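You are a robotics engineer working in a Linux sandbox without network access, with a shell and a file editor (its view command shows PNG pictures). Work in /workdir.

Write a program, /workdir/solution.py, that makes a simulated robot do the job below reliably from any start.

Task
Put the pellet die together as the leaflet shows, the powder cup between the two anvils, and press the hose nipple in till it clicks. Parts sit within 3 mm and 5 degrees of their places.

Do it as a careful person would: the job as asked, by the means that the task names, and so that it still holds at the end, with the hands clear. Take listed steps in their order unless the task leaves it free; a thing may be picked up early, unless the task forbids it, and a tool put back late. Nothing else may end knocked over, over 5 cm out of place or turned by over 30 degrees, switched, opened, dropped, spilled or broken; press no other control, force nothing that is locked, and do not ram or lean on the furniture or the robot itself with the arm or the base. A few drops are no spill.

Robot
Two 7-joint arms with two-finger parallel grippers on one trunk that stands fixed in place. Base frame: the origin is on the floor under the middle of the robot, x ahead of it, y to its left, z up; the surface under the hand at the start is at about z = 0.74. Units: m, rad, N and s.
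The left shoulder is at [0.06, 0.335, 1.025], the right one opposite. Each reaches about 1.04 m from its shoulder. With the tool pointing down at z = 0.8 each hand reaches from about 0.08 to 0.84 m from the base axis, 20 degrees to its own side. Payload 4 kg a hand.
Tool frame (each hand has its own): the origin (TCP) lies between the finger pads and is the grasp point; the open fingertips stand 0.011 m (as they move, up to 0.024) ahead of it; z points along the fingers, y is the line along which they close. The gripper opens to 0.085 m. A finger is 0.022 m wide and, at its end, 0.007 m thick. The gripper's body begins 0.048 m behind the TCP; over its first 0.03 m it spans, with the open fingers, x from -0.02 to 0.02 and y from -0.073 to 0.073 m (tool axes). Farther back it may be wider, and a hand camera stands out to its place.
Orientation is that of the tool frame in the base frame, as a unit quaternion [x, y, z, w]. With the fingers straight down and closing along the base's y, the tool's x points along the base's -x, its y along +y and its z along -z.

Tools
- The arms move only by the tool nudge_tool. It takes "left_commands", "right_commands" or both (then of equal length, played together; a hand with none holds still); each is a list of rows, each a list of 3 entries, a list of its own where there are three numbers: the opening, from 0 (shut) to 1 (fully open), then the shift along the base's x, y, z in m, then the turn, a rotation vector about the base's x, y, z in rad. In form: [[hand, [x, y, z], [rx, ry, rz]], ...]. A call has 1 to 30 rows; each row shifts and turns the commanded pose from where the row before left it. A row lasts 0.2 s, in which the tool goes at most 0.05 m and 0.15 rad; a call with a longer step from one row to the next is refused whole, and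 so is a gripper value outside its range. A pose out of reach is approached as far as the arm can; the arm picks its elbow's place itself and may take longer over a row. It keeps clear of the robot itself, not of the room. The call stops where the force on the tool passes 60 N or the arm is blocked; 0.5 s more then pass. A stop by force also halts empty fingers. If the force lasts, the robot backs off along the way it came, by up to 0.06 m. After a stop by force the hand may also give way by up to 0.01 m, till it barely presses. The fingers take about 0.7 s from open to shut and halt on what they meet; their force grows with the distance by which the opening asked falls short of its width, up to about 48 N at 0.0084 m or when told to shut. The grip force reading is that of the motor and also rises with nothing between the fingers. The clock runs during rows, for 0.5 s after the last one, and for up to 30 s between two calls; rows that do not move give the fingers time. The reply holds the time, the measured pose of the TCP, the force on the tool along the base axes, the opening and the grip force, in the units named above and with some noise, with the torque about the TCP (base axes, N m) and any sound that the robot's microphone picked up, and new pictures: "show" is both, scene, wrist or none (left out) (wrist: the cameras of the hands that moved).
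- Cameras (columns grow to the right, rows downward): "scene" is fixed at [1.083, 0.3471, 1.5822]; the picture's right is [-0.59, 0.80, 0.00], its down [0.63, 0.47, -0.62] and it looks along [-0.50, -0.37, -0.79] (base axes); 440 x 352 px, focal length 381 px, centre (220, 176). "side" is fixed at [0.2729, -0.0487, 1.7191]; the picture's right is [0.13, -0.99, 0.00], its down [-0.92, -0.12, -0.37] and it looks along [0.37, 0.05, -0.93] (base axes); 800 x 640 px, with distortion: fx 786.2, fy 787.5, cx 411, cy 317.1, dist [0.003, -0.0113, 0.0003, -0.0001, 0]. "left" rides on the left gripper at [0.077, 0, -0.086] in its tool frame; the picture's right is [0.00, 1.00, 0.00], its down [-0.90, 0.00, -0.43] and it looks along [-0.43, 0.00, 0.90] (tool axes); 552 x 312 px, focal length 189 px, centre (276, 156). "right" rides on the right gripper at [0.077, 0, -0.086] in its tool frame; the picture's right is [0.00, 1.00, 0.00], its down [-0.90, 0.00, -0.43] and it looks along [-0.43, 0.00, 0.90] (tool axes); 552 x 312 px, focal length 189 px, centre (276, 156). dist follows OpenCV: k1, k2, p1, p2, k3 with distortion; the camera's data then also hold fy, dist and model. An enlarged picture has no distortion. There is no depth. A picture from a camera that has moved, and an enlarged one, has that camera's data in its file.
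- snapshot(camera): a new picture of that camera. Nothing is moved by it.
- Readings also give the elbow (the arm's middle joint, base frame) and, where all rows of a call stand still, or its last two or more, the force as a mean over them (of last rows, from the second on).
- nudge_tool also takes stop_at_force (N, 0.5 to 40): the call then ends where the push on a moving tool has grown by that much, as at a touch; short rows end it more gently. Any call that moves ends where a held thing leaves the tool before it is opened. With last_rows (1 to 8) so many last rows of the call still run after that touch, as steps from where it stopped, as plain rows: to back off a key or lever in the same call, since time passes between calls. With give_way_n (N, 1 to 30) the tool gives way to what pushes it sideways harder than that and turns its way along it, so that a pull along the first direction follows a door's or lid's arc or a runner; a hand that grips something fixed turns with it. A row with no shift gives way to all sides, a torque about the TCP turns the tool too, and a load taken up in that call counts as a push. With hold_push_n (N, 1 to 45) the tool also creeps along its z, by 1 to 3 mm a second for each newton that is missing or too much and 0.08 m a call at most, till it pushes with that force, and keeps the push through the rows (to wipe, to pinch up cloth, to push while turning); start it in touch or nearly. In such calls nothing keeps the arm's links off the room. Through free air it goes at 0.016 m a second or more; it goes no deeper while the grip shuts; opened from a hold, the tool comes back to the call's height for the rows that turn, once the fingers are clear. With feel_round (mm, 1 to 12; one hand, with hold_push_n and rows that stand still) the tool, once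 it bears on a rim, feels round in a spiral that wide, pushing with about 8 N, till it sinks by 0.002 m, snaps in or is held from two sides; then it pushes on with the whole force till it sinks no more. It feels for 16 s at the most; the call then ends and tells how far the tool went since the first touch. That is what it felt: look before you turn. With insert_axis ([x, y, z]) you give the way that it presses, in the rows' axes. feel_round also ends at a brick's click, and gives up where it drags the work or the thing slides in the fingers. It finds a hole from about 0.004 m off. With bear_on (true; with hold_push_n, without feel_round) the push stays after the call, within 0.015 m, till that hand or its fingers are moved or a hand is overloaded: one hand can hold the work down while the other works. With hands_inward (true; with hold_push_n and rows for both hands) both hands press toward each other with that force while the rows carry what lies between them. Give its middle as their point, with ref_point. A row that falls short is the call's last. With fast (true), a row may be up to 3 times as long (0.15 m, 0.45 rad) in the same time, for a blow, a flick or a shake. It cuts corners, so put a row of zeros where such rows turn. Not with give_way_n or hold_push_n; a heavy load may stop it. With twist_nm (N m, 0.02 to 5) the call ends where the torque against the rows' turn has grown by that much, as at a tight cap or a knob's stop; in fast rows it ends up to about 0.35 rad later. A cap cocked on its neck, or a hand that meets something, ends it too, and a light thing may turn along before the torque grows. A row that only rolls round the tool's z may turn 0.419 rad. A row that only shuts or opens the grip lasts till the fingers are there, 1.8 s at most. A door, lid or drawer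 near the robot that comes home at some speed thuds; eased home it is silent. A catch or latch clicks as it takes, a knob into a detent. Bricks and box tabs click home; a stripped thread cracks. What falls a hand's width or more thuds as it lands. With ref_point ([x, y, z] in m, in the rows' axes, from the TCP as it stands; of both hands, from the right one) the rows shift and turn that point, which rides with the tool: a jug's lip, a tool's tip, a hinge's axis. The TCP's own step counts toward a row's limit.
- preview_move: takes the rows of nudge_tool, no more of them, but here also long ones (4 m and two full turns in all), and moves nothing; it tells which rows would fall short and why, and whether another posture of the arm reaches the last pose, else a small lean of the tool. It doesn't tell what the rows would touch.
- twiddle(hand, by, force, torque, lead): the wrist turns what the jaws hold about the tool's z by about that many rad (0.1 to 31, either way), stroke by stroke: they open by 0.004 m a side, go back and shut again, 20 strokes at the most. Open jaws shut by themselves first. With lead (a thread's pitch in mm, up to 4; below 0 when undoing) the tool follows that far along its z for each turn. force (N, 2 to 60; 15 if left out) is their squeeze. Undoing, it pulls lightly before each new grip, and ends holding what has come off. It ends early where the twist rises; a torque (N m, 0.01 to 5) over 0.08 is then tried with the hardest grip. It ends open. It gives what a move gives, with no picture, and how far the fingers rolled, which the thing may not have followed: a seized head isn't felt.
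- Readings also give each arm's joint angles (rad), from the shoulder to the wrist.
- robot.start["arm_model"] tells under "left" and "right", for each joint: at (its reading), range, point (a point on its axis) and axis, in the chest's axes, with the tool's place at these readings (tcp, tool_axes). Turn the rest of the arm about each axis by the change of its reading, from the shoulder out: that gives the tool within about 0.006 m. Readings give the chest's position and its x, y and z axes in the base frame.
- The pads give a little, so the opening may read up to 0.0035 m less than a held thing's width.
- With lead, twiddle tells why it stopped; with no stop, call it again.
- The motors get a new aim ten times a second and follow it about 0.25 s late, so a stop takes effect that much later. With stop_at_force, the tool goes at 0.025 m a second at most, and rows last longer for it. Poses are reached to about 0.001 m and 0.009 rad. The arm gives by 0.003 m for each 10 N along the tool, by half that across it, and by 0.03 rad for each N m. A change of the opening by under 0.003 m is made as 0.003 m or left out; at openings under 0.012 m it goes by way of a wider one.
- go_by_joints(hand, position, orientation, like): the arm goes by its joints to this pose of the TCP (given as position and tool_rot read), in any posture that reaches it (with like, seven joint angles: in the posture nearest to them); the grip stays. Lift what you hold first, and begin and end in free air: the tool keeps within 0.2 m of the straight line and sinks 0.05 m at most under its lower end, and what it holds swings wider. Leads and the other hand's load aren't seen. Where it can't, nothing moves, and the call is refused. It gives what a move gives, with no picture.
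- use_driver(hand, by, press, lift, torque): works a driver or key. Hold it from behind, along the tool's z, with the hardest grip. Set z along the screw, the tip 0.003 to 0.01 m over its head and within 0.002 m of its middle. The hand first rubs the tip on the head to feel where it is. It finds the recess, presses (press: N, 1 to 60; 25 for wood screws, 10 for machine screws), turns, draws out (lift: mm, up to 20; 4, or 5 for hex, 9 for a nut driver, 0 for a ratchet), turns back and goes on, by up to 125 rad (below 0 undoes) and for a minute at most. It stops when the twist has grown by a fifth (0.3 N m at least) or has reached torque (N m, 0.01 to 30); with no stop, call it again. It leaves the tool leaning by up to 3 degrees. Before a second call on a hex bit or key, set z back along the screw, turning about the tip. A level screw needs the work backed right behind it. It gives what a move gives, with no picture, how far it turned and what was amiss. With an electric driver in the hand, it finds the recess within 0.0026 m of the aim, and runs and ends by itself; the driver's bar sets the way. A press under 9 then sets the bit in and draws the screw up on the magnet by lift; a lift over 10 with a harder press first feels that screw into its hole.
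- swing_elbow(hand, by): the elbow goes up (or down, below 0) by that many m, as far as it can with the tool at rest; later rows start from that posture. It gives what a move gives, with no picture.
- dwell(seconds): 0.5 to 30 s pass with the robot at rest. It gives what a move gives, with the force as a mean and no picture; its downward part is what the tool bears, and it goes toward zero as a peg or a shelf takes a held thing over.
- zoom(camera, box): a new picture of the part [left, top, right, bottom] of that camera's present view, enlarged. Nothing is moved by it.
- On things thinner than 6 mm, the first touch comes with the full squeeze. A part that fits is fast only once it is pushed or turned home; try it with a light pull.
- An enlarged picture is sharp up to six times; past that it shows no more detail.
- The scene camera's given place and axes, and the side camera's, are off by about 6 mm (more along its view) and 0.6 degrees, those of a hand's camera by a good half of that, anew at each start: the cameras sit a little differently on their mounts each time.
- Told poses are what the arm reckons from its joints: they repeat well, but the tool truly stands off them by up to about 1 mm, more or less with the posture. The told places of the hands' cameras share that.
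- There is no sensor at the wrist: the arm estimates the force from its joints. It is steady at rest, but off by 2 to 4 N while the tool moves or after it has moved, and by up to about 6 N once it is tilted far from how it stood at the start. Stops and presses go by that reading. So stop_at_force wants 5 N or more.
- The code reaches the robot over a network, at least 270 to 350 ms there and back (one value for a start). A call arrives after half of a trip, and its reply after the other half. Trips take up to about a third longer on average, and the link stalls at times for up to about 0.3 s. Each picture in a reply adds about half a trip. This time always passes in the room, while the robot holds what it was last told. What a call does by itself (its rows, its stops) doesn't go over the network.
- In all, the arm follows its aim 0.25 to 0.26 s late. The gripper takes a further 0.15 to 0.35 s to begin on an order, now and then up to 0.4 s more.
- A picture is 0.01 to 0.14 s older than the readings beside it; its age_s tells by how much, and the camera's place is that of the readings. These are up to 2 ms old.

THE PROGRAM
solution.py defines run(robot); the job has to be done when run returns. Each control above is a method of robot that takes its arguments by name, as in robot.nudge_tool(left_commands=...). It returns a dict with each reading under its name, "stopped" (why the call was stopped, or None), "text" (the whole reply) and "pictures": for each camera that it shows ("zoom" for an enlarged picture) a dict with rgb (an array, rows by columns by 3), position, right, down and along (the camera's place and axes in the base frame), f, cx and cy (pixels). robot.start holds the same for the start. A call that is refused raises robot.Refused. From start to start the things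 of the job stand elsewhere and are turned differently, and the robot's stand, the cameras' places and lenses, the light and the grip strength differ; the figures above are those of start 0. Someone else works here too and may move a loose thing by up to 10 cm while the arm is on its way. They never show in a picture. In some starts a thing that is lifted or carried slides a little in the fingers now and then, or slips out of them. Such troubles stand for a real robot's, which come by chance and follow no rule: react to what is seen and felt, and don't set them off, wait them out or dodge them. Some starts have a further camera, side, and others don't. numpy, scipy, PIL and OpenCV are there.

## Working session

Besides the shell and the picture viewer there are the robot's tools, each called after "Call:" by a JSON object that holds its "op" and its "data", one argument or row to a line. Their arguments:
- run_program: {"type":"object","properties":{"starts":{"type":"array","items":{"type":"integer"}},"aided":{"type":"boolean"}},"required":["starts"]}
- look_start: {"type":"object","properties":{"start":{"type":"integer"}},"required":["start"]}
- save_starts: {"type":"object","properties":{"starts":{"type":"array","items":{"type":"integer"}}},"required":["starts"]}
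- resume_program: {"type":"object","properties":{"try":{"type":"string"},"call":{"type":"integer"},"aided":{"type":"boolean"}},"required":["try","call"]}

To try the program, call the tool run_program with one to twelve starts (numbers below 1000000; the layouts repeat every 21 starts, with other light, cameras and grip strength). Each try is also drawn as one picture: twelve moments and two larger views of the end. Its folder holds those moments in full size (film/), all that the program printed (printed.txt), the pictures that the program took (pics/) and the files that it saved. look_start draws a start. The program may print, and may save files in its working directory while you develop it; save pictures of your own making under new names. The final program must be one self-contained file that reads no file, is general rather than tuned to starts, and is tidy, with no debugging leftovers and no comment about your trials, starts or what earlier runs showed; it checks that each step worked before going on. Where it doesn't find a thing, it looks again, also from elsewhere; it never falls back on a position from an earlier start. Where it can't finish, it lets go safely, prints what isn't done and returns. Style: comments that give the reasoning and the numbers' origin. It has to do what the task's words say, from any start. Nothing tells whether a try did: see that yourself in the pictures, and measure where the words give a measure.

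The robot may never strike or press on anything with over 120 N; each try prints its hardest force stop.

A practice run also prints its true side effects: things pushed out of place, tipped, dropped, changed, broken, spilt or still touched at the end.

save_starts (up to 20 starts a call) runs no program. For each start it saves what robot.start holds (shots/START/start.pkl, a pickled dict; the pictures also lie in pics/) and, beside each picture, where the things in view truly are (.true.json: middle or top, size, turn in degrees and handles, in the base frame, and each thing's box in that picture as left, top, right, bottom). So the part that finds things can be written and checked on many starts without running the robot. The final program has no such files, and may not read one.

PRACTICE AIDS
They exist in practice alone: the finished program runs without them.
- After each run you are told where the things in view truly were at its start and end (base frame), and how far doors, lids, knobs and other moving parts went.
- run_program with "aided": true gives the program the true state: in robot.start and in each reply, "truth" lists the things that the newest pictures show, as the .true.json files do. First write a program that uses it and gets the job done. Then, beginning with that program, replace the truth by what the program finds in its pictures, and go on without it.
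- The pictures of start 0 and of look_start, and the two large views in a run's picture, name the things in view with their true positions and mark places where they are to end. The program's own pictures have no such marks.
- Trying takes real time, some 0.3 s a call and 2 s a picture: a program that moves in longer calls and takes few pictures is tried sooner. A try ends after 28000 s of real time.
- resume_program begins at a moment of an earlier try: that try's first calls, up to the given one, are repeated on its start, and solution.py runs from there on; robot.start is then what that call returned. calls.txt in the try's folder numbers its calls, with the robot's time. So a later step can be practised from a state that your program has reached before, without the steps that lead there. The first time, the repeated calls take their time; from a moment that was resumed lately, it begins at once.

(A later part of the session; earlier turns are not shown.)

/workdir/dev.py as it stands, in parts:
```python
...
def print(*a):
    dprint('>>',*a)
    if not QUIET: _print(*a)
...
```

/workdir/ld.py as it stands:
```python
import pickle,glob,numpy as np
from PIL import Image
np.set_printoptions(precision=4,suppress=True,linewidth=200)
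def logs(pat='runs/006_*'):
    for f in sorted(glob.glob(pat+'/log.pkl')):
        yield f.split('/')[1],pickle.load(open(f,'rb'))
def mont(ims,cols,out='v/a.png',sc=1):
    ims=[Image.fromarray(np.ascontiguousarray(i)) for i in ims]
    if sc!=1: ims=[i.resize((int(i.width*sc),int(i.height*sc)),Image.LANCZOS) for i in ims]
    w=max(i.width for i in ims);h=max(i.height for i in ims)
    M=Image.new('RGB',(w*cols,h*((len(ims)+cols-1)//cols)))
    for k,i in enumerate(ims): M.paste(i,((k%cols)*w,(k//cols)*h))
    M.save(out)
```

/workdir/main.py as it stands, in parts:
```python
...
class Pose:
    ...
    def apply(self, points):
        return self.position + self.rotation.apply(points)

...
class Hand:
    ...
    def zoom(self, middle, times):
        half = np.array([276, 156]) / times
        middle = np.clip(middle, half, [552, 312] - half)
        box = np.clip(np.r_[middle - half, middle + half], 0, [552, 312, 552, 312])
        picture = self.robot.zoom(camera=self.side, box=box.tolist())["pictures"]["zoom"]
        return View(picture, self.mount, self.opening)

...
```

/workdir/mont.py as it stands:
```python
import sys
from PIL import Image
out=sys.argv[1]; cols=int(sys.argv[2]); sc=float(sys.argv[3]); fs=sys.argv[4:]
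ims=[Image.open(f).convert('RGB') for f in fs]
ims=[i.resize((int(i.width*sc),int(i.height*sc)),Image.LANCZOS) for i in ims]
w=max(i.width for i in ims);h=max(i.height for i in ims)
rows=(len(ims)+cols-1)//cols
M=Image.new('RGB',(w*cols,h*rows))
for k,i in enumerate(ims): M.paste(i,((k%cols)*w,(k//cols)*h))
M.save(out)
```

View /workdir/v/a.png

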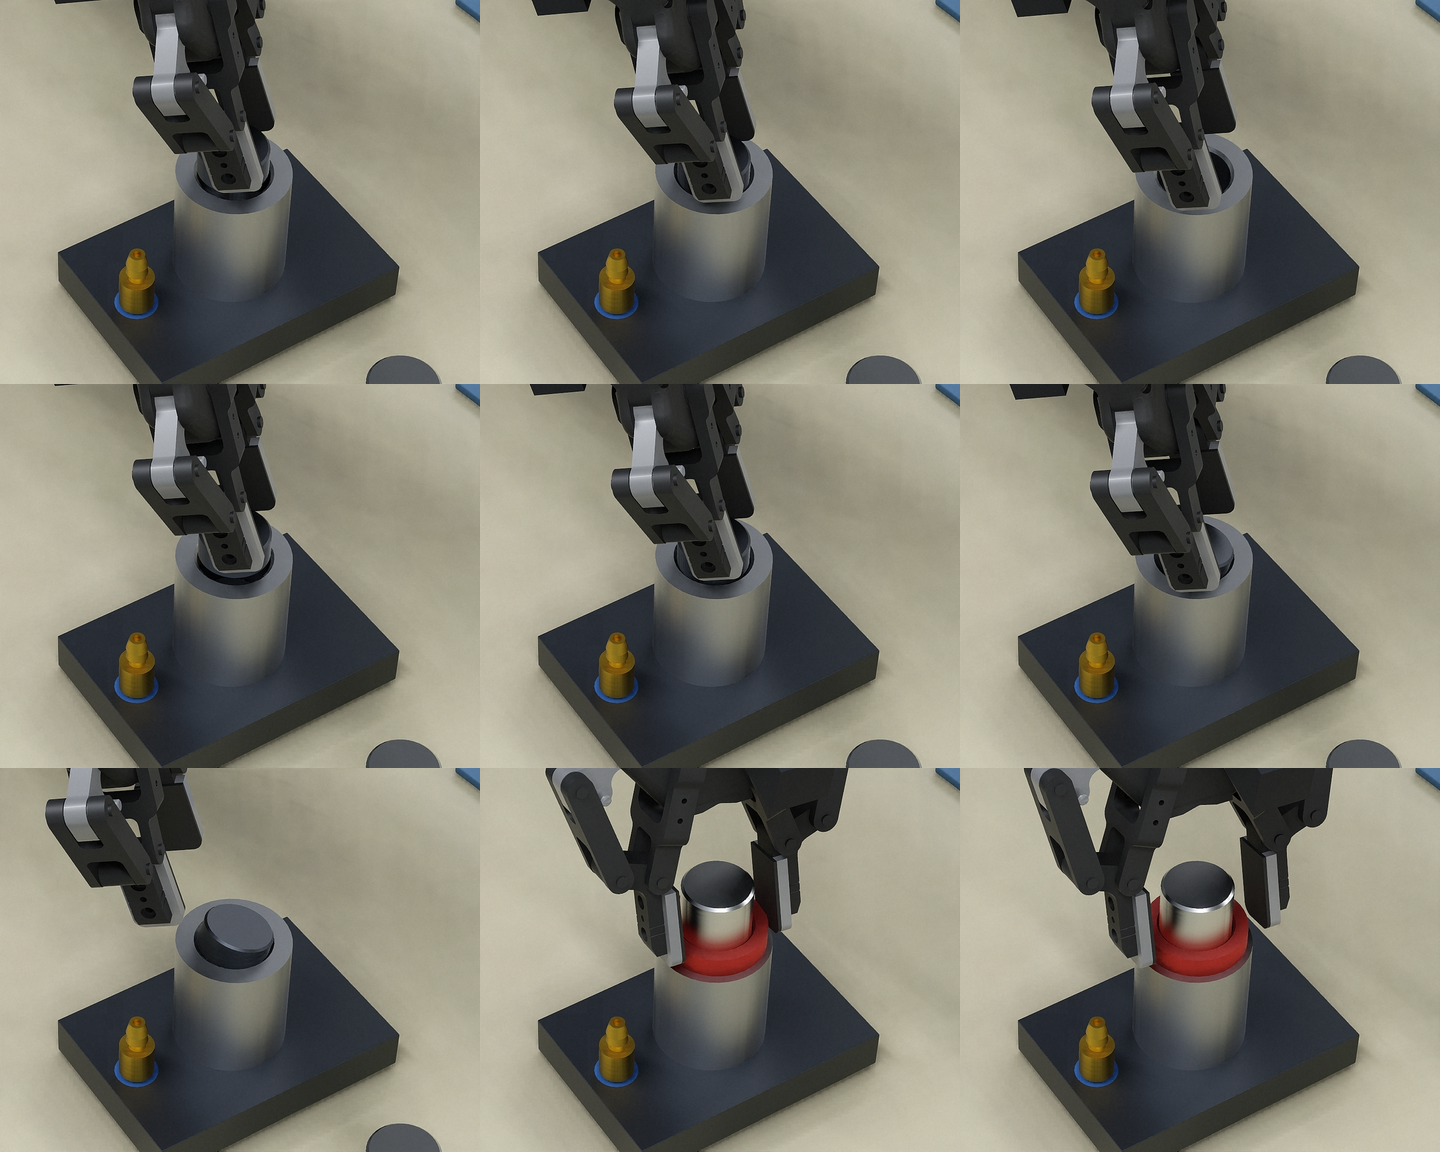

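View /workdir/v/b.png

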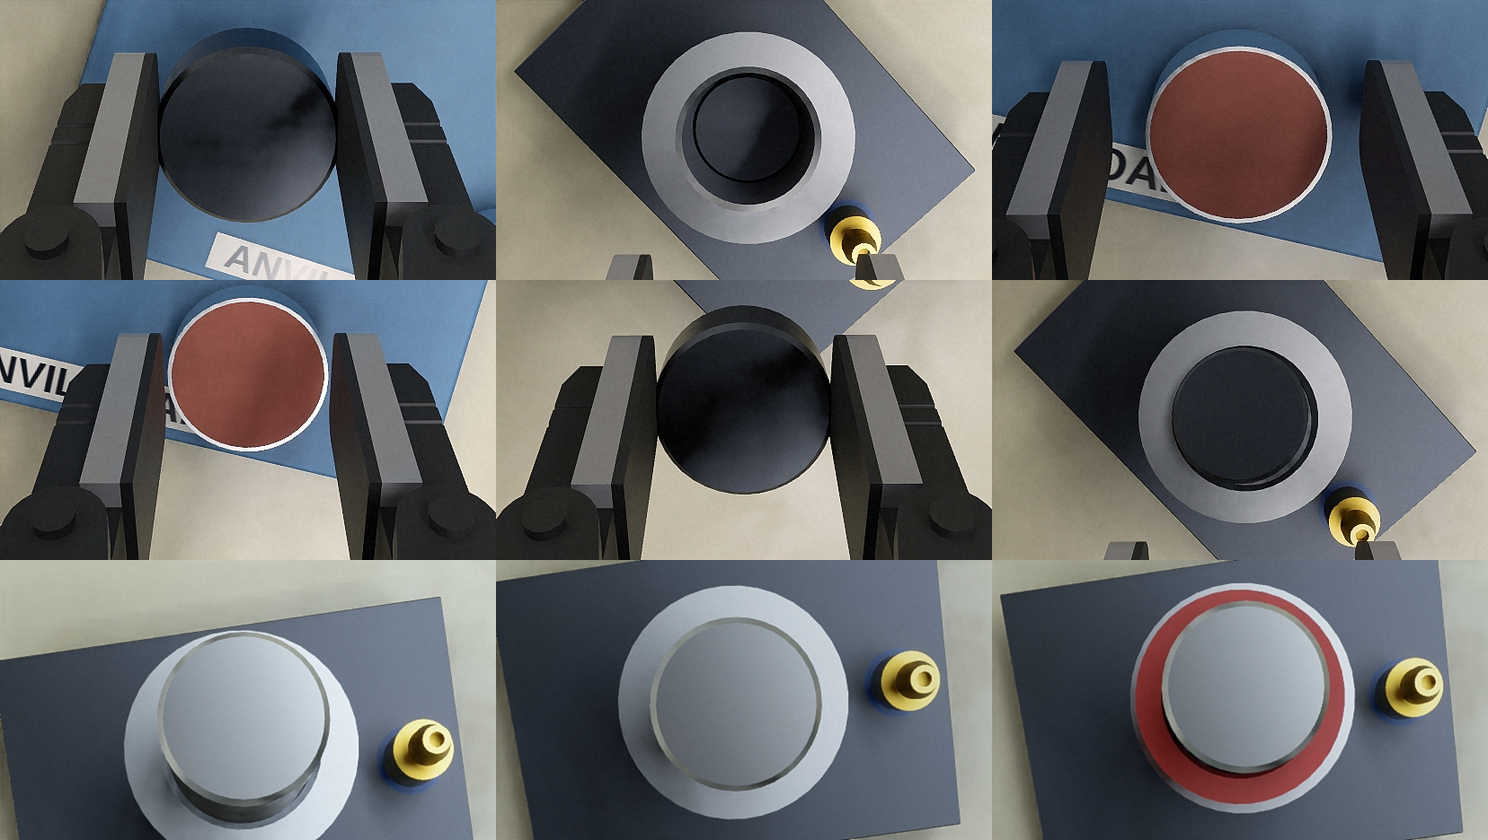

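```bash
cd /workdir && cat > solution.py <<'EOF'
import numpy as np
Z=[0,0,0]
def sh(r,tag):
    ex=[l for l in r['text'].split('\n') if not any(l.startswith(a) for a in ('clock','left_','right_','chest')) and 'joints allow' not in l]
    print(tag,r['clock'],r['right_position'],r['right_tool_rot'],'F',r['right_contact_force'],'T',r['right_torque'],r['right_opening'],' | '.join(ex)[:400])
def tr(robot):
    r=robot.snapshot(camera='side')
    print([(t['name'],t['centre'],t['tilt']) for t in r['truth'] if 'nipple' in t['name'] or 'base' in t['name']])
def run(robot):
    for f in (15,25,35,45):
        r=robot.nudge_tool(right_commands=[[0,Z,Z]]*15,hold_push_n=f,insert_axis=[0,0,-1]); sh(r,f); tr(robot)
    r=robot.nudge_tool(right_commands=[[0.3,Z,Z]]); sh(r,'open'); tr(robot)
EOF
```

```text
(no output)
```

Call:
{"op": "resume_program", "data": {
  "try": "009_start4",
  "call": 23,
  "aided": true
}}

```text
start 4: the program ran to its end; ended at 52 s after 10 calls; force stops 0; side effects: none; picture: runs/010_start4/film.png
truly, at the start (base frame, m): die base middle [0.696, 0.068, 0.758], turned -105.0 degrees; base seal middle [0.709, 0.34, 0.756], turned -99.0 degrees; die sleeve middle [0.665, 0.216, 0.769], turned 144.0 degrees; sealing collar middle [0.686, 0.417, 0.751], turned 104.0 degrees; die anvil middle [0.705, -0.108, 0.753], turned -90.0 degrees; die anvil middle [0.765, -0.185, 0.753], turned -90.0 degrees; garnet powder cup middle [0.679, -0.179, 0.752], turned 103.0 degrees; die plunger middle [0.811, 0.048, 0.765], turned 121.0 degrees; hose nipple middle [0.765, -0.11, 0.77], turned -90.0 degrees
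truly, at the end (base frame, m): die base middle [0.696, 0.068, 0.758], turned -105.0 degrees; base seal middle [0.709, 0.34, 0.756], turned -99.0 degrees; die sleeve middle [0.665, 0.216, 0.769], turned 144.0 degrees; sealing collar middle [0.686, 0.417, 0.751], turned 104.0 degrees; die anvil middle [0.705, -0.108, 0.753], turned -90.0 degrees; die anvil middle [0.765, -0.185, 0.753], turned -90.0 degrees; garnet powder cup middle [0.679, -0.179, 0.752], turned 103.0 degrees; die plunger middle [0.811, 0.048, 0.765], turned 121.0 degrees; hose nipple middle [0.683, 0.02, 0.774], turned -77.0 degrees; anvil board middle [0.76, -0.15, 0.75], turned -90.0 degrees; sleeve board middle [0.766, 0.364, 0.747], turned -99.0 degrees; leaflet middle [1.036, 0.13, 0.873], turned -89.0 degrees
15 36.5 [0.681, 0.0184, 0.7937] [0.958, 0.25, 0.136, -0.036] F [-8.9, -4.9, 16.0] T [0.01, -0.05, 0.14] 0.0156 
[('die base', [0.696, 0.068, 0.758], 0), ('base seal', [0.709, 0.34, 0.756], 0), ('hose nipple', [0.684, 0.02, 0.774], 0)]
25 40.7 [0.6818, 0.0189, 0.7929] [0.957, 0.25, 0.14, -0.036] F [-11.0, -6.0, 24.4] T [0.01, -0.11, 0.22] 0.0156 
[('die base', [0.696, 0.068, 0.758], 0), ('base seal', [0.709, 0.34, 0.756], 0), ('hose nipple', [0.684, 0.02, 0.773], 3)]
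35 44.9 [0.6832, 0.02, 0.7881] [0.957, 0.251, 0.141, -0.036] F [-12.9, -8.0, 35.1] T [-0.07, 0.09, 0.25] 0.0156 heard: snap
[('die base', [0.696, 0.068, 0.758], 0), ('base seal', [0.709, 0.34, 0.756], 0), ('hose nipple', [0.684, 0.02, 0.773], 3)]
45 49.1 [0.6832, 0.02, 0.7881] [0.957, 0.251, 0.141, -0.036] F [-17.0, -10.3, 44.2] T [-0.16, 0.25, 0.22] 0.0156 
[('die base', [0.696, 0.068, 0.758], 0), ('base seal', [0.709, 0.34, 0.756], 0), ('hose nipple', [0.684, 0.02, 0.773], 3)]
open 51.9 [0.683, 0.0194, 0.7892] [0.957, 0.25, 0.141, -0.037] F [-1.3, -0.8, -0.4] T [0.02, -0.13, 0.02] 0.0252 heard: pop
[('die base', [0.696, 0.068, 0.758], 0), ('base seal', [0.709, 0.34, 0.756], 0), ('hose nipple', [0.683, 0.02, 0.774], 0)]
```

```bash
cd /workdir && cat > solution.py <<'EOF'
import numpy as np
from scipy.spatial.transform import Rotation as R
Z=[0,0,0]
def sh(r,tag):
    ex=[l for l in r['text'].split('\n') if not any(l.startswith(a) for a in ('clock','left_','right_','chest')) and 'joints allow' not in l]
    print(tag,r['clock'],r['right_position'],r['right_tool_rot'],'F',r['right_contact_force'],'T',r['right_torque'],r['right_opening'],' | '.join(ex)[:300])
def tr(robot):
    r=robot.snapshot(camera='side')
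    print('   ',[(t['centre'],t['tilt']) for t in r['truth'] if 'nipple' in t['name'] or 'die base' in t['name']])
def run(robot):
    N=lambda rows,**k: robot.nudge_tool(right_commands=rows,**k)
    r=N([[0.3,Z,Z]]); sh(r,'open')
    r=N([[0.3,[0,0,.012],Z]]*3); r=N([[0,Z,Z]]); sh(r,'shut')
    rot=R.from_quat(r['right_tool_rot']); tip=np.array(r['right_position'])+rot.apply([0,0,.0242])
    d=np.array([.6829,.0196,.7942+.005])-tip
    r=N([[0,list(d/2),Z]]*2); sh(r,'over')
    r=N([[0,[0,0,-.002],Z]]*5,stop_at_force=5); sh(r,'touch'); tr(robot)
    robot.zoom(camera='right',box=[176,150,376,263])
    for f in (15,25,30,35,45):
        r=N([[0,Z,Z]]*10,hold_push_n=f,insert_axis=[0,0,-1],give_way_n=3); sh(r,f); tr(robot)
    r=N([[0,[0,0,.005],Z]]*4); sh(r,'up'); tr(robot)
EOF
```

```text
(no output)
```

Call:
{"op": "resume_program", "data": {
  "try": "009_start4",
  "call": 23,
  "aided": true
}}

```text
start 4: the program ran to its end; ended at 61 s after 19 calls; force stops 0; side effects: none; picture: runs/011_start4/film.png
truly, at the start (base frame, m): die base middle [0.696, 0.068, 0.758], turned -105.0 degrees; base seal middle [0.709, 0.34, 0.756], turned -99.0 degrees; die sleeve middle [0.665, 0.216, 0.769], turned 144.0 degrees; sealing collar middle [0.686, 0.417, 0.751], turned 104.0 degrees; die anvil middle [0.705, -0.108, 0.753], turned -90.0 degrees; die anvil middle [0.765, -0.185, 0.753], turned -90.0 degrees; garnet powder cup middle [0.679, -0.179, 0.752], turned 103.0 degrees; die plunger middle [0.811, 0.048, 0.765], turned 121.0 degrees; hose nipple middle [0.765, -0.11, 0.77], turned -90.0 degrees
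truly, at the end (base frame, m): die base middle [0.696, 0.068, 0.758], turned -105.0 degrees; base seal middle [0.709, 0.34, 0.756], turned -99.0 degrees; die sleeve middle [0.665, 0.216, 0.769], turned 144.0 degrees; sealing collar middle [0.686, 0.417, 0.751], turned 104.0 degrees; die anvil middle [0.705, -0.108, 0.753], turned -90.0 degrees; die anvil middle [0.765, -0.185, 0.753], turned -90.0 degrees; garnet powder cup middle [0.679, -0.179, 0.752], turned 103.0 degrees; die plunger middle [0.811, 0.048, 0.765], turned 121.0 degrees; hose nipple middle [0.683, 0.02, 0.773], turned -77.0 degrees; anvil board middle [0.76, -0.15, 0.75], turned -90.0 degrees; leaflet middle [1.036, 0.13, 0.873], turned -89.0 degrees; sleeve board middle [0.766, 0.364, 0.747], turned -99.0 degrees
open 34.5 [0.681, 0.0182, 0.7938] [0.958, 0.25, 0.135, -0.035] F [-1.6, -1.2, 0.4] T [0.11, -0.23, 0.16] 0.0256 
shut 37.5 [0.6808, 0.0183, 0.8265] [0.958, 0.25, 0.135, -0.035] F [-1.7, -1.2, -1.6] T [0.09, -0.33, 0.01] 0.0 
over 38.7 [0.6768, 0.0166, 0.8221] [0.958, 0.25, 0.135, -0.035] F [-1.7, -0.6, 0.3] T [-0.02, -0.17, 0.17] 0.0 
touch 40.7 [0.6771, 0.0165, 0.818] [0.958, 0.25, 0.137, -0.036] F [-1.5, -1.2, 0.1] T [0.17, -0.16, 0.12] 0.0 stopped in row 5 (right hand): the force on the tool changed by as much as was asked; the commanded pose now lies on the row's line, as far along as the tool got
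    [([0.696, 0.068, 0.758], 0), ([0.684, 0.02, 0.774], 0)]
15 44.4 [0.6785, 0.0172, 0.8175] [0.957, 0.251, 0.142, -0.033] F [-4.1, -3.0, 15.4] T [0.03, -0.14, 0.14] 0.0 
    [([0.696, 0.068, 0.758], 0), ([0.684, 0.02, 0.774], 4)]
25 47.6 [0.6783, 0.017, 0.8171] [0.956, 0.251, 0.148, -0.034] F [-3.9, -2.3, 24.4] T [0.07, -0.25, 0.16] 0.0 
    [([0.696, 0.068, 0.758], 0), ([0.684, 0.02, 0.773], 4)]
30 50.9 [0.6763, 0.0164, 0.816] [0.955, 0.252, 0.152, -0.036] F [-3.7, -2.1, 29.5] T [0.21, -0.18, 0.06] 0.0 heard: snap
    [([0.696, 0.068, 0.758], 0), ([0.683, 0.02, 0.773], 0)]
35 54.1 [0.676, 0.0163, 0.8159] [0.955, 0.251, 0.157, -0.037] F [-3.5, -2.4, 34.2] T [0.22, -0.31, 0.06] 0.0 
    [([0.696, 0.068, 0.758], 0), ([0.683, 0.02, 0.773], 0)]
45 57.9 [0.676, 0.0163, 0.8165] [0.954, 0.25, 0.162, -0.038] F [-3.7, -2.5, 2.5] T [0.15, -0.19, 0.04] 0.0 stops so far: 1 | stopped in row 10 (right hand): the arm was blocked; the commanded pose is now the measured one
    [([0.696, 0.068, 0.758], 0), ([0.683, 0.02, 0.773], 0)]
up 60.0 [0.6766, 0.0157, 0.8356] [0.954, 0.25, 0.162, -0.038] F [-0.9, -0.4, -0.9] T [0.05, -0.11, -0.02] 0.0 stops so far: 1
    [([0.696, 0.068, 0.758], 0), ([0.683, 0.02, 0.773], 0)]
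```

```bash
cd /workdir && cat > solution.py <<'EOF'
import numpy as np
from scipy.spatial.transform import Rotation as R
Z=[0,0,0]
def sh(r,tag):
    ex=[l for l in r['text'].split('\n') if not any(l.startswith(a) for a in ('clock','left_','right_','chest')) and 'joints allow' not in l]
    print(tag,r['clock'],r['left_position'],'F',r['left_contact_force'],r['left_opening'],r['left_grip_force'],' | '.join(ex)[:100])
def tr(robot):
    r=robot.zoom(camera='left',box=[176,150,376,263])
    print('   ',[(t['centre'],t['tilt'],t['size']) for t in r['truth'] if 'base seal' in t['name']])
def run(robot):
    N=lambda rows,**k: robot.nudge_tool(left_commands=rows,**k)
    r=N([[64/85,[0,0,-.004],Z]]); sh(r,'down'); print(list(r.keys()))
    for o in (52,49,46,43):
        r=N([[o/85,Z,Z]]); sh(r,o); tr(robot)
    r=N([[43/85,[0,0,.008],Z]]*3); sh(r,'up'); tr(robot)
    for o in (46,49):
        r=N([[o/85,Z,Z]]); sh(r,o); tr(robot)
EOF
```

```text
(no output)
```

Call:
{"op": "resume_program", "data": {
  "try": "009_start4",
  "call": 48,
  "aided": true
}}

```text
start 4: the program ran to its end; ended at 80 s after 15 calls; force stops 0; side effects: none; picture: runs/012_start4/film.png
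truly, at the start (base frame, m): die base middle [0.696, 0.068, 0.758], turned -105.0 degrees; base seal middle [0.709, 0.34, 0.756], turned -99.0 degrees; die sleeve middle [0.665, 0.216, 0.769], turned 144.0 degrees; sealing collar middle [0.686, 0.417, 0.751], turned 104.0 degrees; die anvil middle [0.705, -0.108, 0.753], turned -90.0 degrees; die anvil middle [0.765, -0.185, 0.753], turned -90.0 degrees; garnet powder cup middle [0.679, -0.179, 0.752], turned 103.0 degrees; die plunger middle [0.811, 0.048, 0.765], turned 121.0 degrees; hose nipple middle [0.765, -0.11, 0.77], turned -90.0 degrees
truly, at the end (base frame, m): die base middle [0.696, 0.068, 0.758], turned -105.0 degrees; base seal middle [0.709, 0.34, 0.756], turned -103.0 degrees; die sleeve middle [0.665, 0.216, 0.769], turned 144.0 degrees; sealing collar middle [0.672, 0.417, 0.751], turned 109.0 degrees; die anvil middle [0.705, -0.108, 0.753], turned -90.0 degrees; die anvil middle [0.765, -0.185, 0.753], turned -90.0 degrees; garnet powder cup middle [0.679, -0.179, 0.752], turned 103.0 degrees; die plunger middle [0.811, 0.048, 0.765], turned 121.0 degrees; hose nipple middle [0.683, 0.02, 0.774], turned -77.0 degrees; sleeve board middle [0.764, 0.365, 0.747], turned -97.0 degrees; leaflet middle [1.036, 0.13, 0.873], turned -89.0 degrees; anvil board middle [0.76, -0.15, 0.75], turned -90.0 degrees
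down 66.2 [0.7101, 0.341, 0.7723] F [-0.4, 0.2, -1.1] 0.0643 0.1 
['stopped', 'text', 'clock', 'left_position', 'left_tool_rot', 'left_contact_force', 'left_torque', 'left_opening', 'left_grip_force', 'left_joint angles', 'left_elbow', 'right_position', 'right_tool_rot', 'right_contact_force', 'right_torque', 'right_opening', 'right_grip_force', 'right_joint angles', 'right_elbow', "left joints allow a turn about the tool's z of", 'chest position', 'chest axes', 'truth', 'pictures']
52 67.7 [0.7095, 0.3406, 0.7721] F [-0.5, 0.3, -0.7] 0.0524 0.1 
    [([0.709, 0.34, 0.756], 0, [0.052, 0.052, 0.005])]
49 69.6 [0.7095, 0.3406, 0.7722] F [-0.6, 0.3, -0.6] 0.0472 0.8 
    [([0.709, 0.34, 0.756], 0, [0.052, 0.052, 0.005])]
46 72.0 [0.7095, 0.3406, 0.7726] F [0.1, 0.2, 0.6] 0.0456 6.2 
    [([0.71, 0.34, 0.756], 0, [0.052, 0.052, 0.005])]
43 73.9 [0.7093, 0.3404, 0.7729] F [0.0, -0.1, -0.3] 0.0452 15.4 
    [([0.71, 0.34, 0.756], 0, [0.052, 0.052, 0.005])]
up 75.9 [0.7093, 0.3407, 0.7968] F [-1.2, -0.4, -0.9] 0.0416 2.4 stopped in row 3 (left hand): the held thing left the tool; the commanded pose is now the measured o
    [([0.709, 0.34, 0.756], 0, [0.052, 0.052, 0.005])]
46 77.3 [0.7093, 0.3407, 0.7968] F [-1.3, -0.3, -0.7] 0.0444 0.0 
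    [([0.709, 0.34, 0.756], 0, [0.052, 0.052, 0.005])]
49 79.0 [0.7093, 0.3407, 0.7968] F [-1.2, -0.3, -0.7] 0.0492 0.1 
    [([0.709, 0.34, 0.756], 0, [0.052, 0.052, 0.005])]
```

```bash
cd /workdir && ls runs/012_start4/pics; python3 mont.py v/a.png 3 0.9 runs/012_start4/pics/*.png
```

```text
061_zoom.json
061_zoom.png
065_zoom.json
065_zoom.png
067_zoom.json
067_zoom.png
069_zoom.json
069_zoom.png
072_zoom.json
072_zoom.png
074_zoom.json
074_zoom.png
076_zoom.json
076_zoom.png
079_zoom.json
079_zoom.png
```

View /workdir/v/a.png

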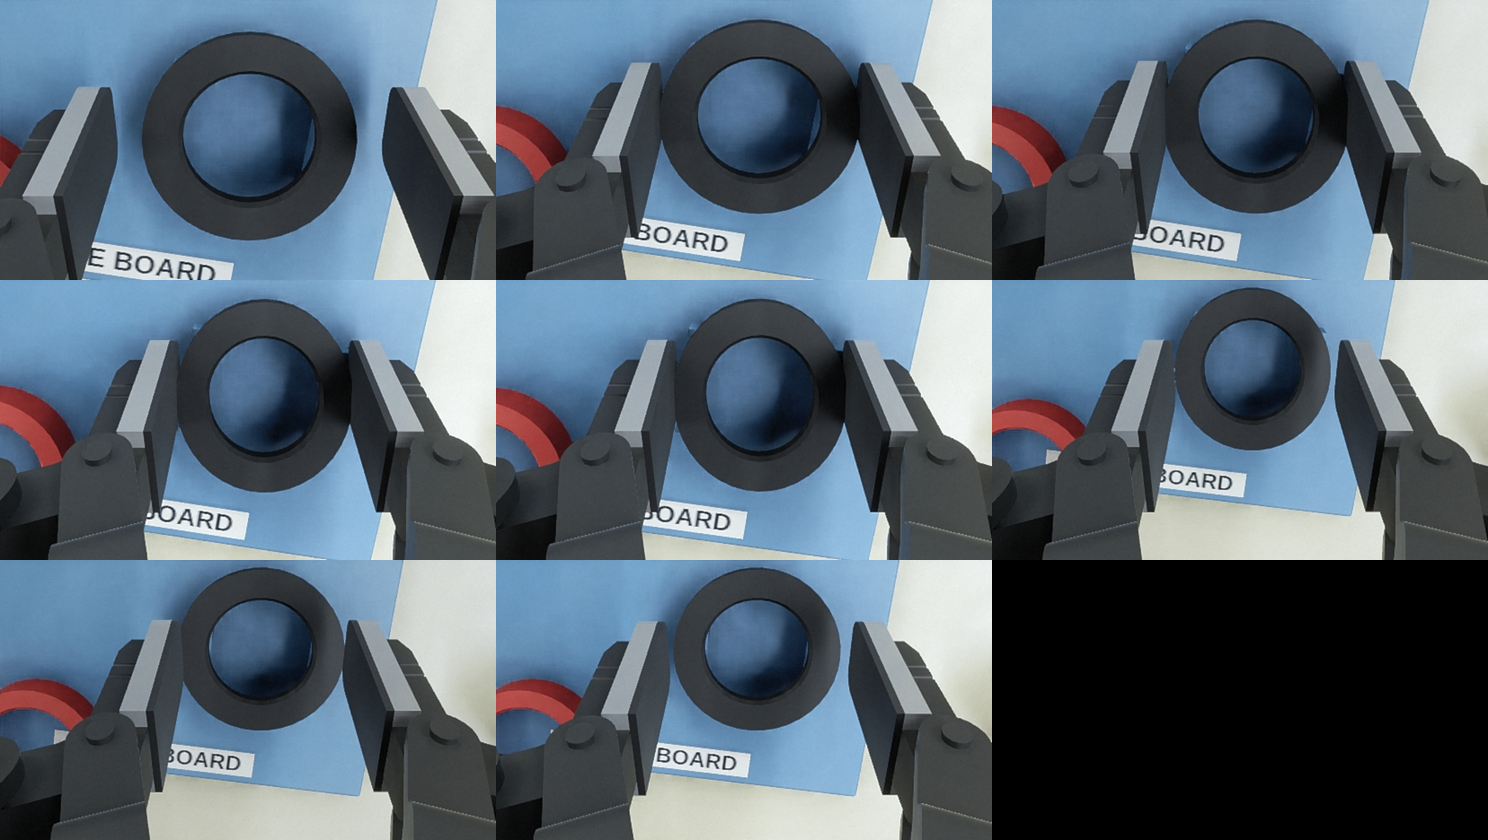

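```bash
cd /workdir && cat > solution.py <<'EOF'
import numpy as np
from scipy.spatial.transform import Rotation as R
Z=[0,0,0]
def sh(r,tag):
    ex=[l for l in r['text'].split('\n') if not any(l.startswith(a) for a in ('clock','left_','right_','chest')) and 'joints allow' not in l]
    print(tag,r['clock'],r['left_position'],'F',r['left_contact_force'],r['left_opening'],r['left_grip_force'],' | '.join(ex)[:100])
def tr(robot):
    r=robot.zoom(camera='left',box=[176,150,376,263])
    print('   ',[(t['centre'],t['tilt']) for t in r['truth'] if 'base seal' in t['name']])
def peek(robot,cam,P,z=6):
    c=robot.snapshot(camera=cam)['pictures'][cam]; H,W=c['rgb'].shape[:2]
    d=np.array(P)-c['position']; u=c['cx']+c['f']*(d@c['right'])/(d@c['along']); v=c['cy']+c['f']*(d@c['down'])/(d@c['along'])
    robot.zoom(camera=cam,box=[u-W/2/z,v-H/2/z,u+W/2/z,v+H/2/z])
def run(robot):
    N=lambda rows,**k: robot.nudge_tool(left_commands=rows,**k)
    P=[.709,.34,.756]
    peek(robot,'scene',P,10); peek(robot,'side',P,10)
    r=N([[46/85,Z,Z]]); sh(r,46); tr(robot)
    peek(robot,'scene',P,10)
    for i in range(3):
        r=N([[46/85,[0,0,.003],Z]]); sh(r,'up'); tr(robot)
    r=N([[46/85,[0,0,.01],Z]]*2); sh(r,'up'); tr(robot)
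    r=N([[46/85,[-.02,0,0],Z]]*4); sh(r,'back'); peek(robot,'left',P,4)
    peek(robot,'scene',P,10); peek(robot,'side',P,10)
EOF
```

```text
(no output)
```

Call:
{"op": "resume_program", "data": {
  "try": "009_start4",
  "call": 48,
  "aided": true
}}

```text
start 4: the program ran to its end; ended at 80 s after 23 calls; force stops 0; side effects: die seal is still touched; picture: runs/013_start4/film.png
truly, at the start (base frame, m): die base middle [0.696, 0.068, 0.758], turned -105.0 degrees; base seal middle [0.709, 0.34, 0.756], turned -99.0 degrees; die sleeve middle [0.665, 0.216, 0.769], turned 144.0 degrees; sealing collar middle [0.686, 0.417, 0.751], turned 104.0 degrees; die anvil middle [0.705, -0.108, 0.753], turned -90.0 degrees; die anvil middle [0.765, -0.185, 0.753], turned -90.0 degrees; garnet powder cup middle [0.679, -0.179, 0.752], turned 103.0 degrees; die plunger middle [0.811, 0.048, 0.765], turned 121.0 degrees; hose nipple middle [0.765, -0.11, 0.77], turned -90.0 degrees
truly, at the end (base frame, m): die base middle [0.696, 0.068, 0.758], turned -105.0 degrees; base seal middle [0.63, 0.34, 0.785], turned -100.0 degrees; die sleeve middle [0.665, 0.216, 0.769], turned 144.0 degrees; sealing collar middle [0.686, 0.417, 0.751], turned 104.0 degrees; die anvil middle [0.705, -0.108, 0.753], turned -90.0 degrees; die anvil middle [0.765, -0.185, 0.753], turned -90.0 degrees; garnet powder cup middle [0.679, -0.179, 0.752], turned 103.0 degrees; die plunger middle [0.811, 0.048, 0.765], turned 121.0 degrees; hose nipple middle [0.683, 0.02, 0.774], turned -77.0 degrees; sleeve board middle [0.766, 0.364, 0.747], turned -99.0 degrees; anvil board middle [0.76, -0.15, 0.75], turned -90.0 degrees; leaflet middle [1.036, 0.13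, 0.873], turned -89.0 degrees
46 68.7 [0.7098, 0.3404, 0.7765] F [0.8, 1.1, -1.3] 0.0452 1.2 
    [([0.71, 0.34, 0.756], 0)]
up 70.9 [0.7097, 0.3403, 0.7797] F [-0.7, 1.3, -1.8] 0.0448 1.1 
    [([0.71, 0.34, 0.76], 0)]
up 72.3 [0.7099, 0.3404, 0.7825] F [0.3, 0.7, -2.5] 0.0452 1.5 
    [([0.71, 0.34, 0.763], 0)]
up 73.8 [0.7095, 0.3404, 0.7854] F [-0.7, 1.5, -3.0] 0.0452 2.0 
    [([0.71, 0.34, 0.766], 0)]
up 75.5 [0.7092, 0.341, 0.805] F [-2.1, 0.1, -1.8] 0.0448 1.3 
    [([0.71, 0.341, 0.785], 0)]
back 77.6 [0.6292, 0.3406, 0.8051] F [0.3, 0.7, -0.4] 0.0452 1.1
```

```bash
cd /workdir && ls runs/013_start4/pics/*zoom*.png; python3 - <<'EOF'
from ld import *
import glob
fs=sorted(glob.glob('runs/013_start4/pics/*zoom*.png'))[1:]
ims=[np.array(Image.open(f).convert('RGB').resize((480,int(480*Image.open(f).height/Image.open(f).width)))) for f in fs]
mont(ims,3)
EOF
```

```text
runs/013_start4/pics/062_zoom.png
runs/013_start4/pics/064_zoom.png
runs/013_start4/pics/066_zoom.png
runs/013_start4/pics/068_zoom.png
runs/013_start4/pics/070_zoom.png
runs/013_start4/pics/072_zoom.png
runs/013_start4/pics/074_zoom.png
runs/013_start4/pics/076_zoom.png
runs/013_start4/pics/079_zoom.png
runs/013_start4/pics/082_zoom.png
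runs/013_start4/pics/084_zoom.png
runs/013_start4/pics/086_zoom.png
```

View /workdir/v/a.png

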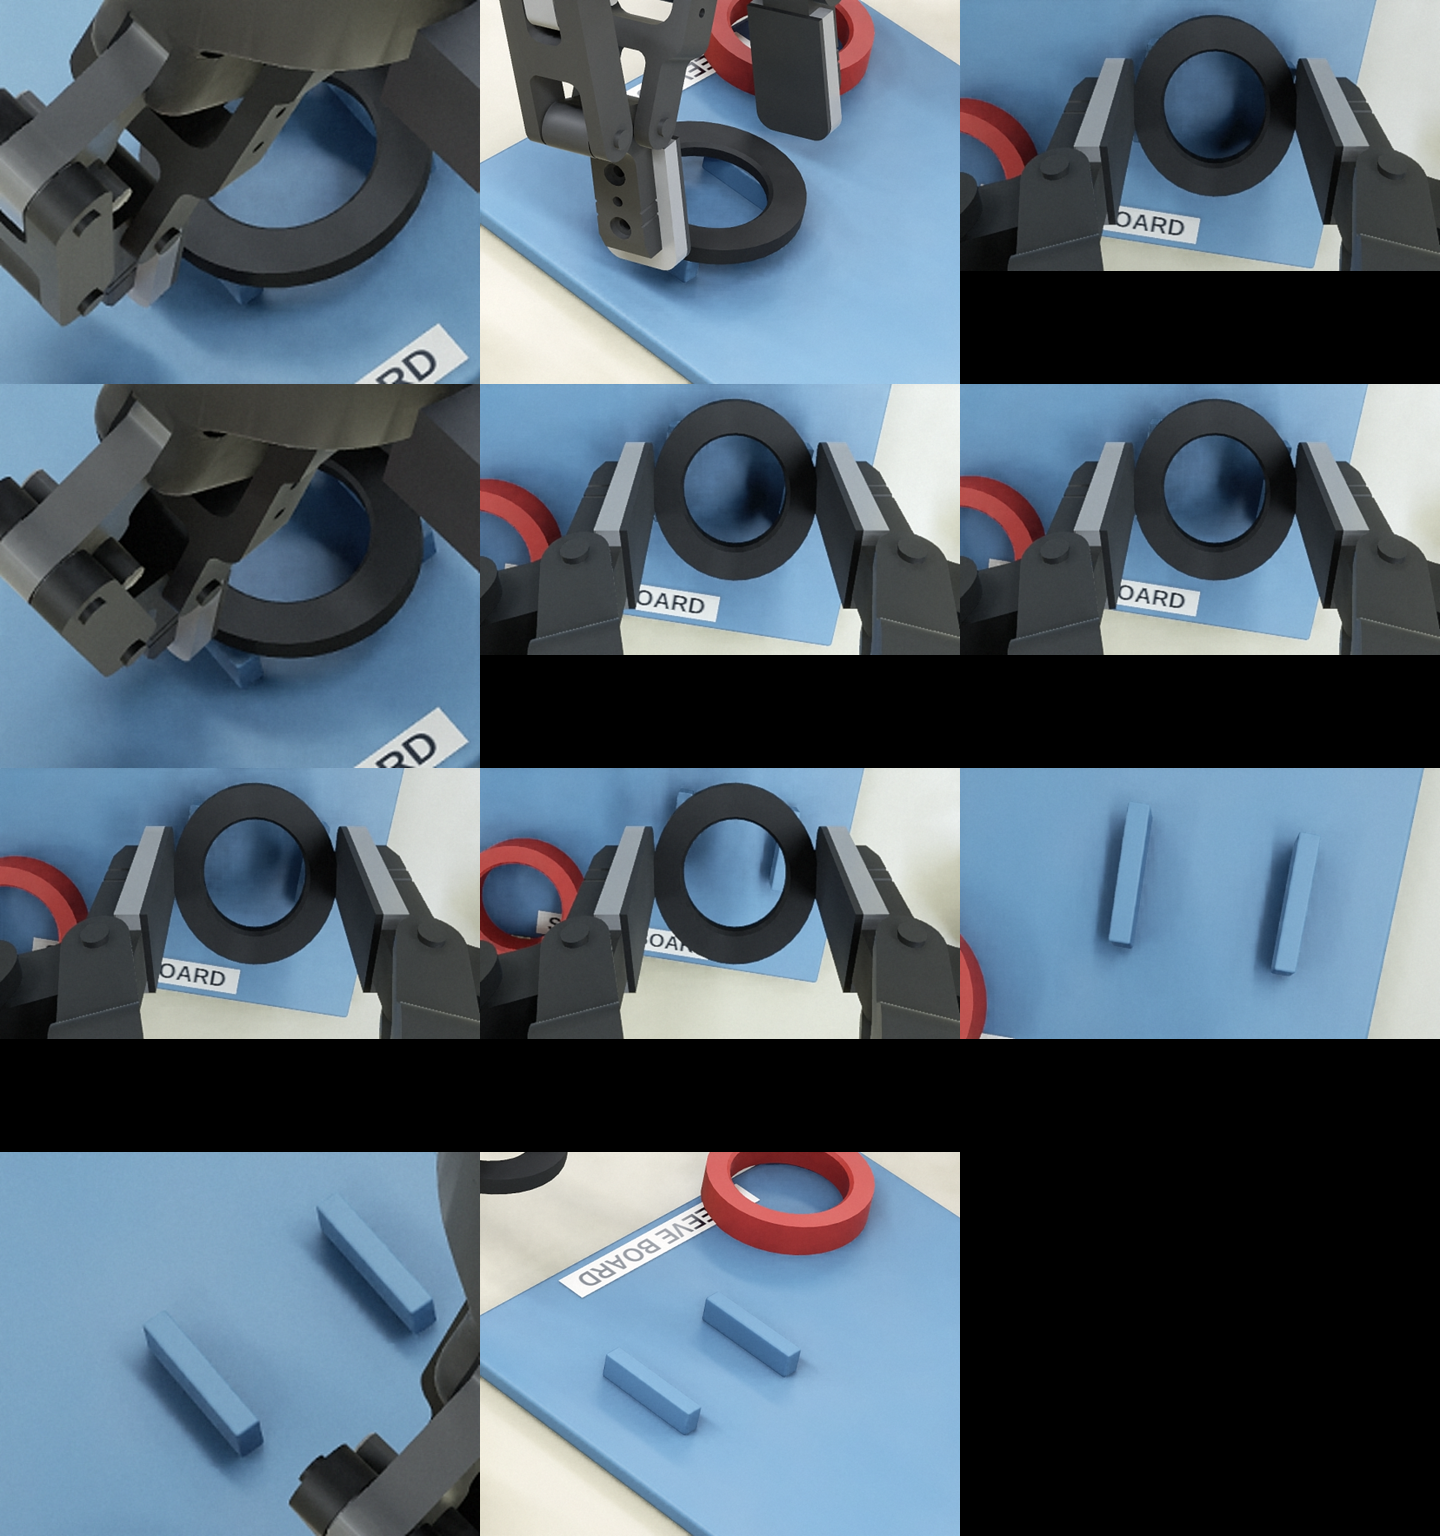

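```bash
cd /workdir && python3 - <<'EOF'
from ld import *
ims=[]
for n,d in logs():
    S=[e for e in d['log'] if e['tag']=='survey']
    if n.endswith('42'): print([(e['tag'],e['side']) for e in d['log']]); print([(e['side'],e['p'],e['pic']['position'],e['pic']['f'],e['pic']['rgb'].shape) for e in S]); print(d['T'])
    if n[-2:] in ('42','47','48'): ims+=[e['pic']['rgb'] for e in S]
mont(ims,3 if len(ims)%3==0 and len(ims)>6 else 2,sc=1)
EOF
```

```text
[('fingers', 'left'), ('survey', 'left'), ('fingers', 'right'), ('survey', 'right'), ('wide base seal', 'left'), ('near base seal', 'left'), ('wide sealing collar', 'left'), ('near sealing collar', 'left'), ('wide die sleeve', 'left'), ('near die sleeve', 'left'), ('wide die base', 'left'), ('near die base', 'left'), ('wide die plunger', 'right'), ('near die plunger', 'right'), ('wide hose nipple', 'right'), ('near hose nipple', 'right'), ('wide die anvil', 'right'), ('near die anvil', 'right'), ('wide garnet powder cup', 'right'), ('near garnet powder cup', 'right'), ('wide die base', 'right'), ('near die base', 'right')]
[('left', array([0.5   , 0.2208, 1.0598]), array([0.5244, 0.2201, 1.1736]), 290.2, (312, 552, 3)), ('right', array([ 0.4998, -0.1412,  1.0598]), array([ 0.5236, -0.1406,  1.1727]), 290.2, (312, 552, 3))]
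{'die base': [{'name': 'die base', 'centre': [0.648, 0.042, 0.758], 'size': [0.13, 0.09, 0.036], 'yaw': -94.0, 'tilt': 0, 'foot_top_z': [0.74, 0.776]}], 'base seal': [{'name': 'base seal', 'centre': [0.662, 0.28, 0.756], 'size': [0.052, 0.052, 0.005], 'yaw': -77.0, 'tilt': 0, 'foot_top_z': [0.754, 0.759]}], 'die sleeve': [{'name': 'die sleeve', 'centre': [0.543, 0.169, 0.769], 'size': [0.052, 0.052, 0.058], 'yaw': 107.0, 'tilt': 0, 'foot_top_z': [0.74, 0.798]}], 'sealing collar': [{'name': 'sealing collar', 'centre': [0.633, 0.341, 0.751], 'size': [0.046, 0.046, 0.01], 'yaw': -68.0, 'tilt': 0, 'foot_top_z': [0.746, 0.756]}], 'die anvil': [{'name': 'die anvil', 'centre': [0.655, -0.158, 0.753], 'size': [0.032, 0.032, 0.014], 'yaw': -90.0, 'tilt': 0, 'foot_top_z': [0.746, 0.76]}, {'name': 'die anvil', 'centre': [0.715, -0.235, 0.753], 'size': [0.032, 0.032, 0.014], 'yaw': -90.0, 'tilt': 0, 'foot_top_z': [0.746, 0.76]}], 'garnet powder cup': [{'name': 'garnet powder cup', 'centre': [0.648, -0.235, 0.752], 'size': [0.032, 0.032, 0.012], 'yaw': -90.0, 'tilt': 0, 'foot_top_z': [0.746, 0.758]}], 'die plunger': [{'name': 'die plunger', 'centre': [0.888, -0.215, 0.765], 'size': [0.032, 0.032, 0.05], 'yaw': 54.0, 'tilt': 0, 'foot_top_z': [0.74, 0.79]}], 'hose nipple': [{'name': 'hose nipple', 'centre': [0.715, -0.16, 0.77], 'size': [0.016, 0.016, 0.041], 'yaw': -90.0, 'tilt': 0, 'foot_top_z': [0.75, 0.791]}], 'anvil board': [{'name': 'anvil board', 'centre': [0.71, -0.2, 0.75], 'size': [0.15, 0.21, 0.02], 'yaw': -90.0, 'tilt': 0, 'foot_top_z': [0.74, 0.76]}], 'sleeve board': [{'name': 'sleeve board', 'centre': [0.706, 0.323, 0.747], 'size': [0.15, 0.21, 0.014], 'yaw': -77.0, 'tilt': 0, 'foot_top_z': [0.74, 0.754]}]}
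```

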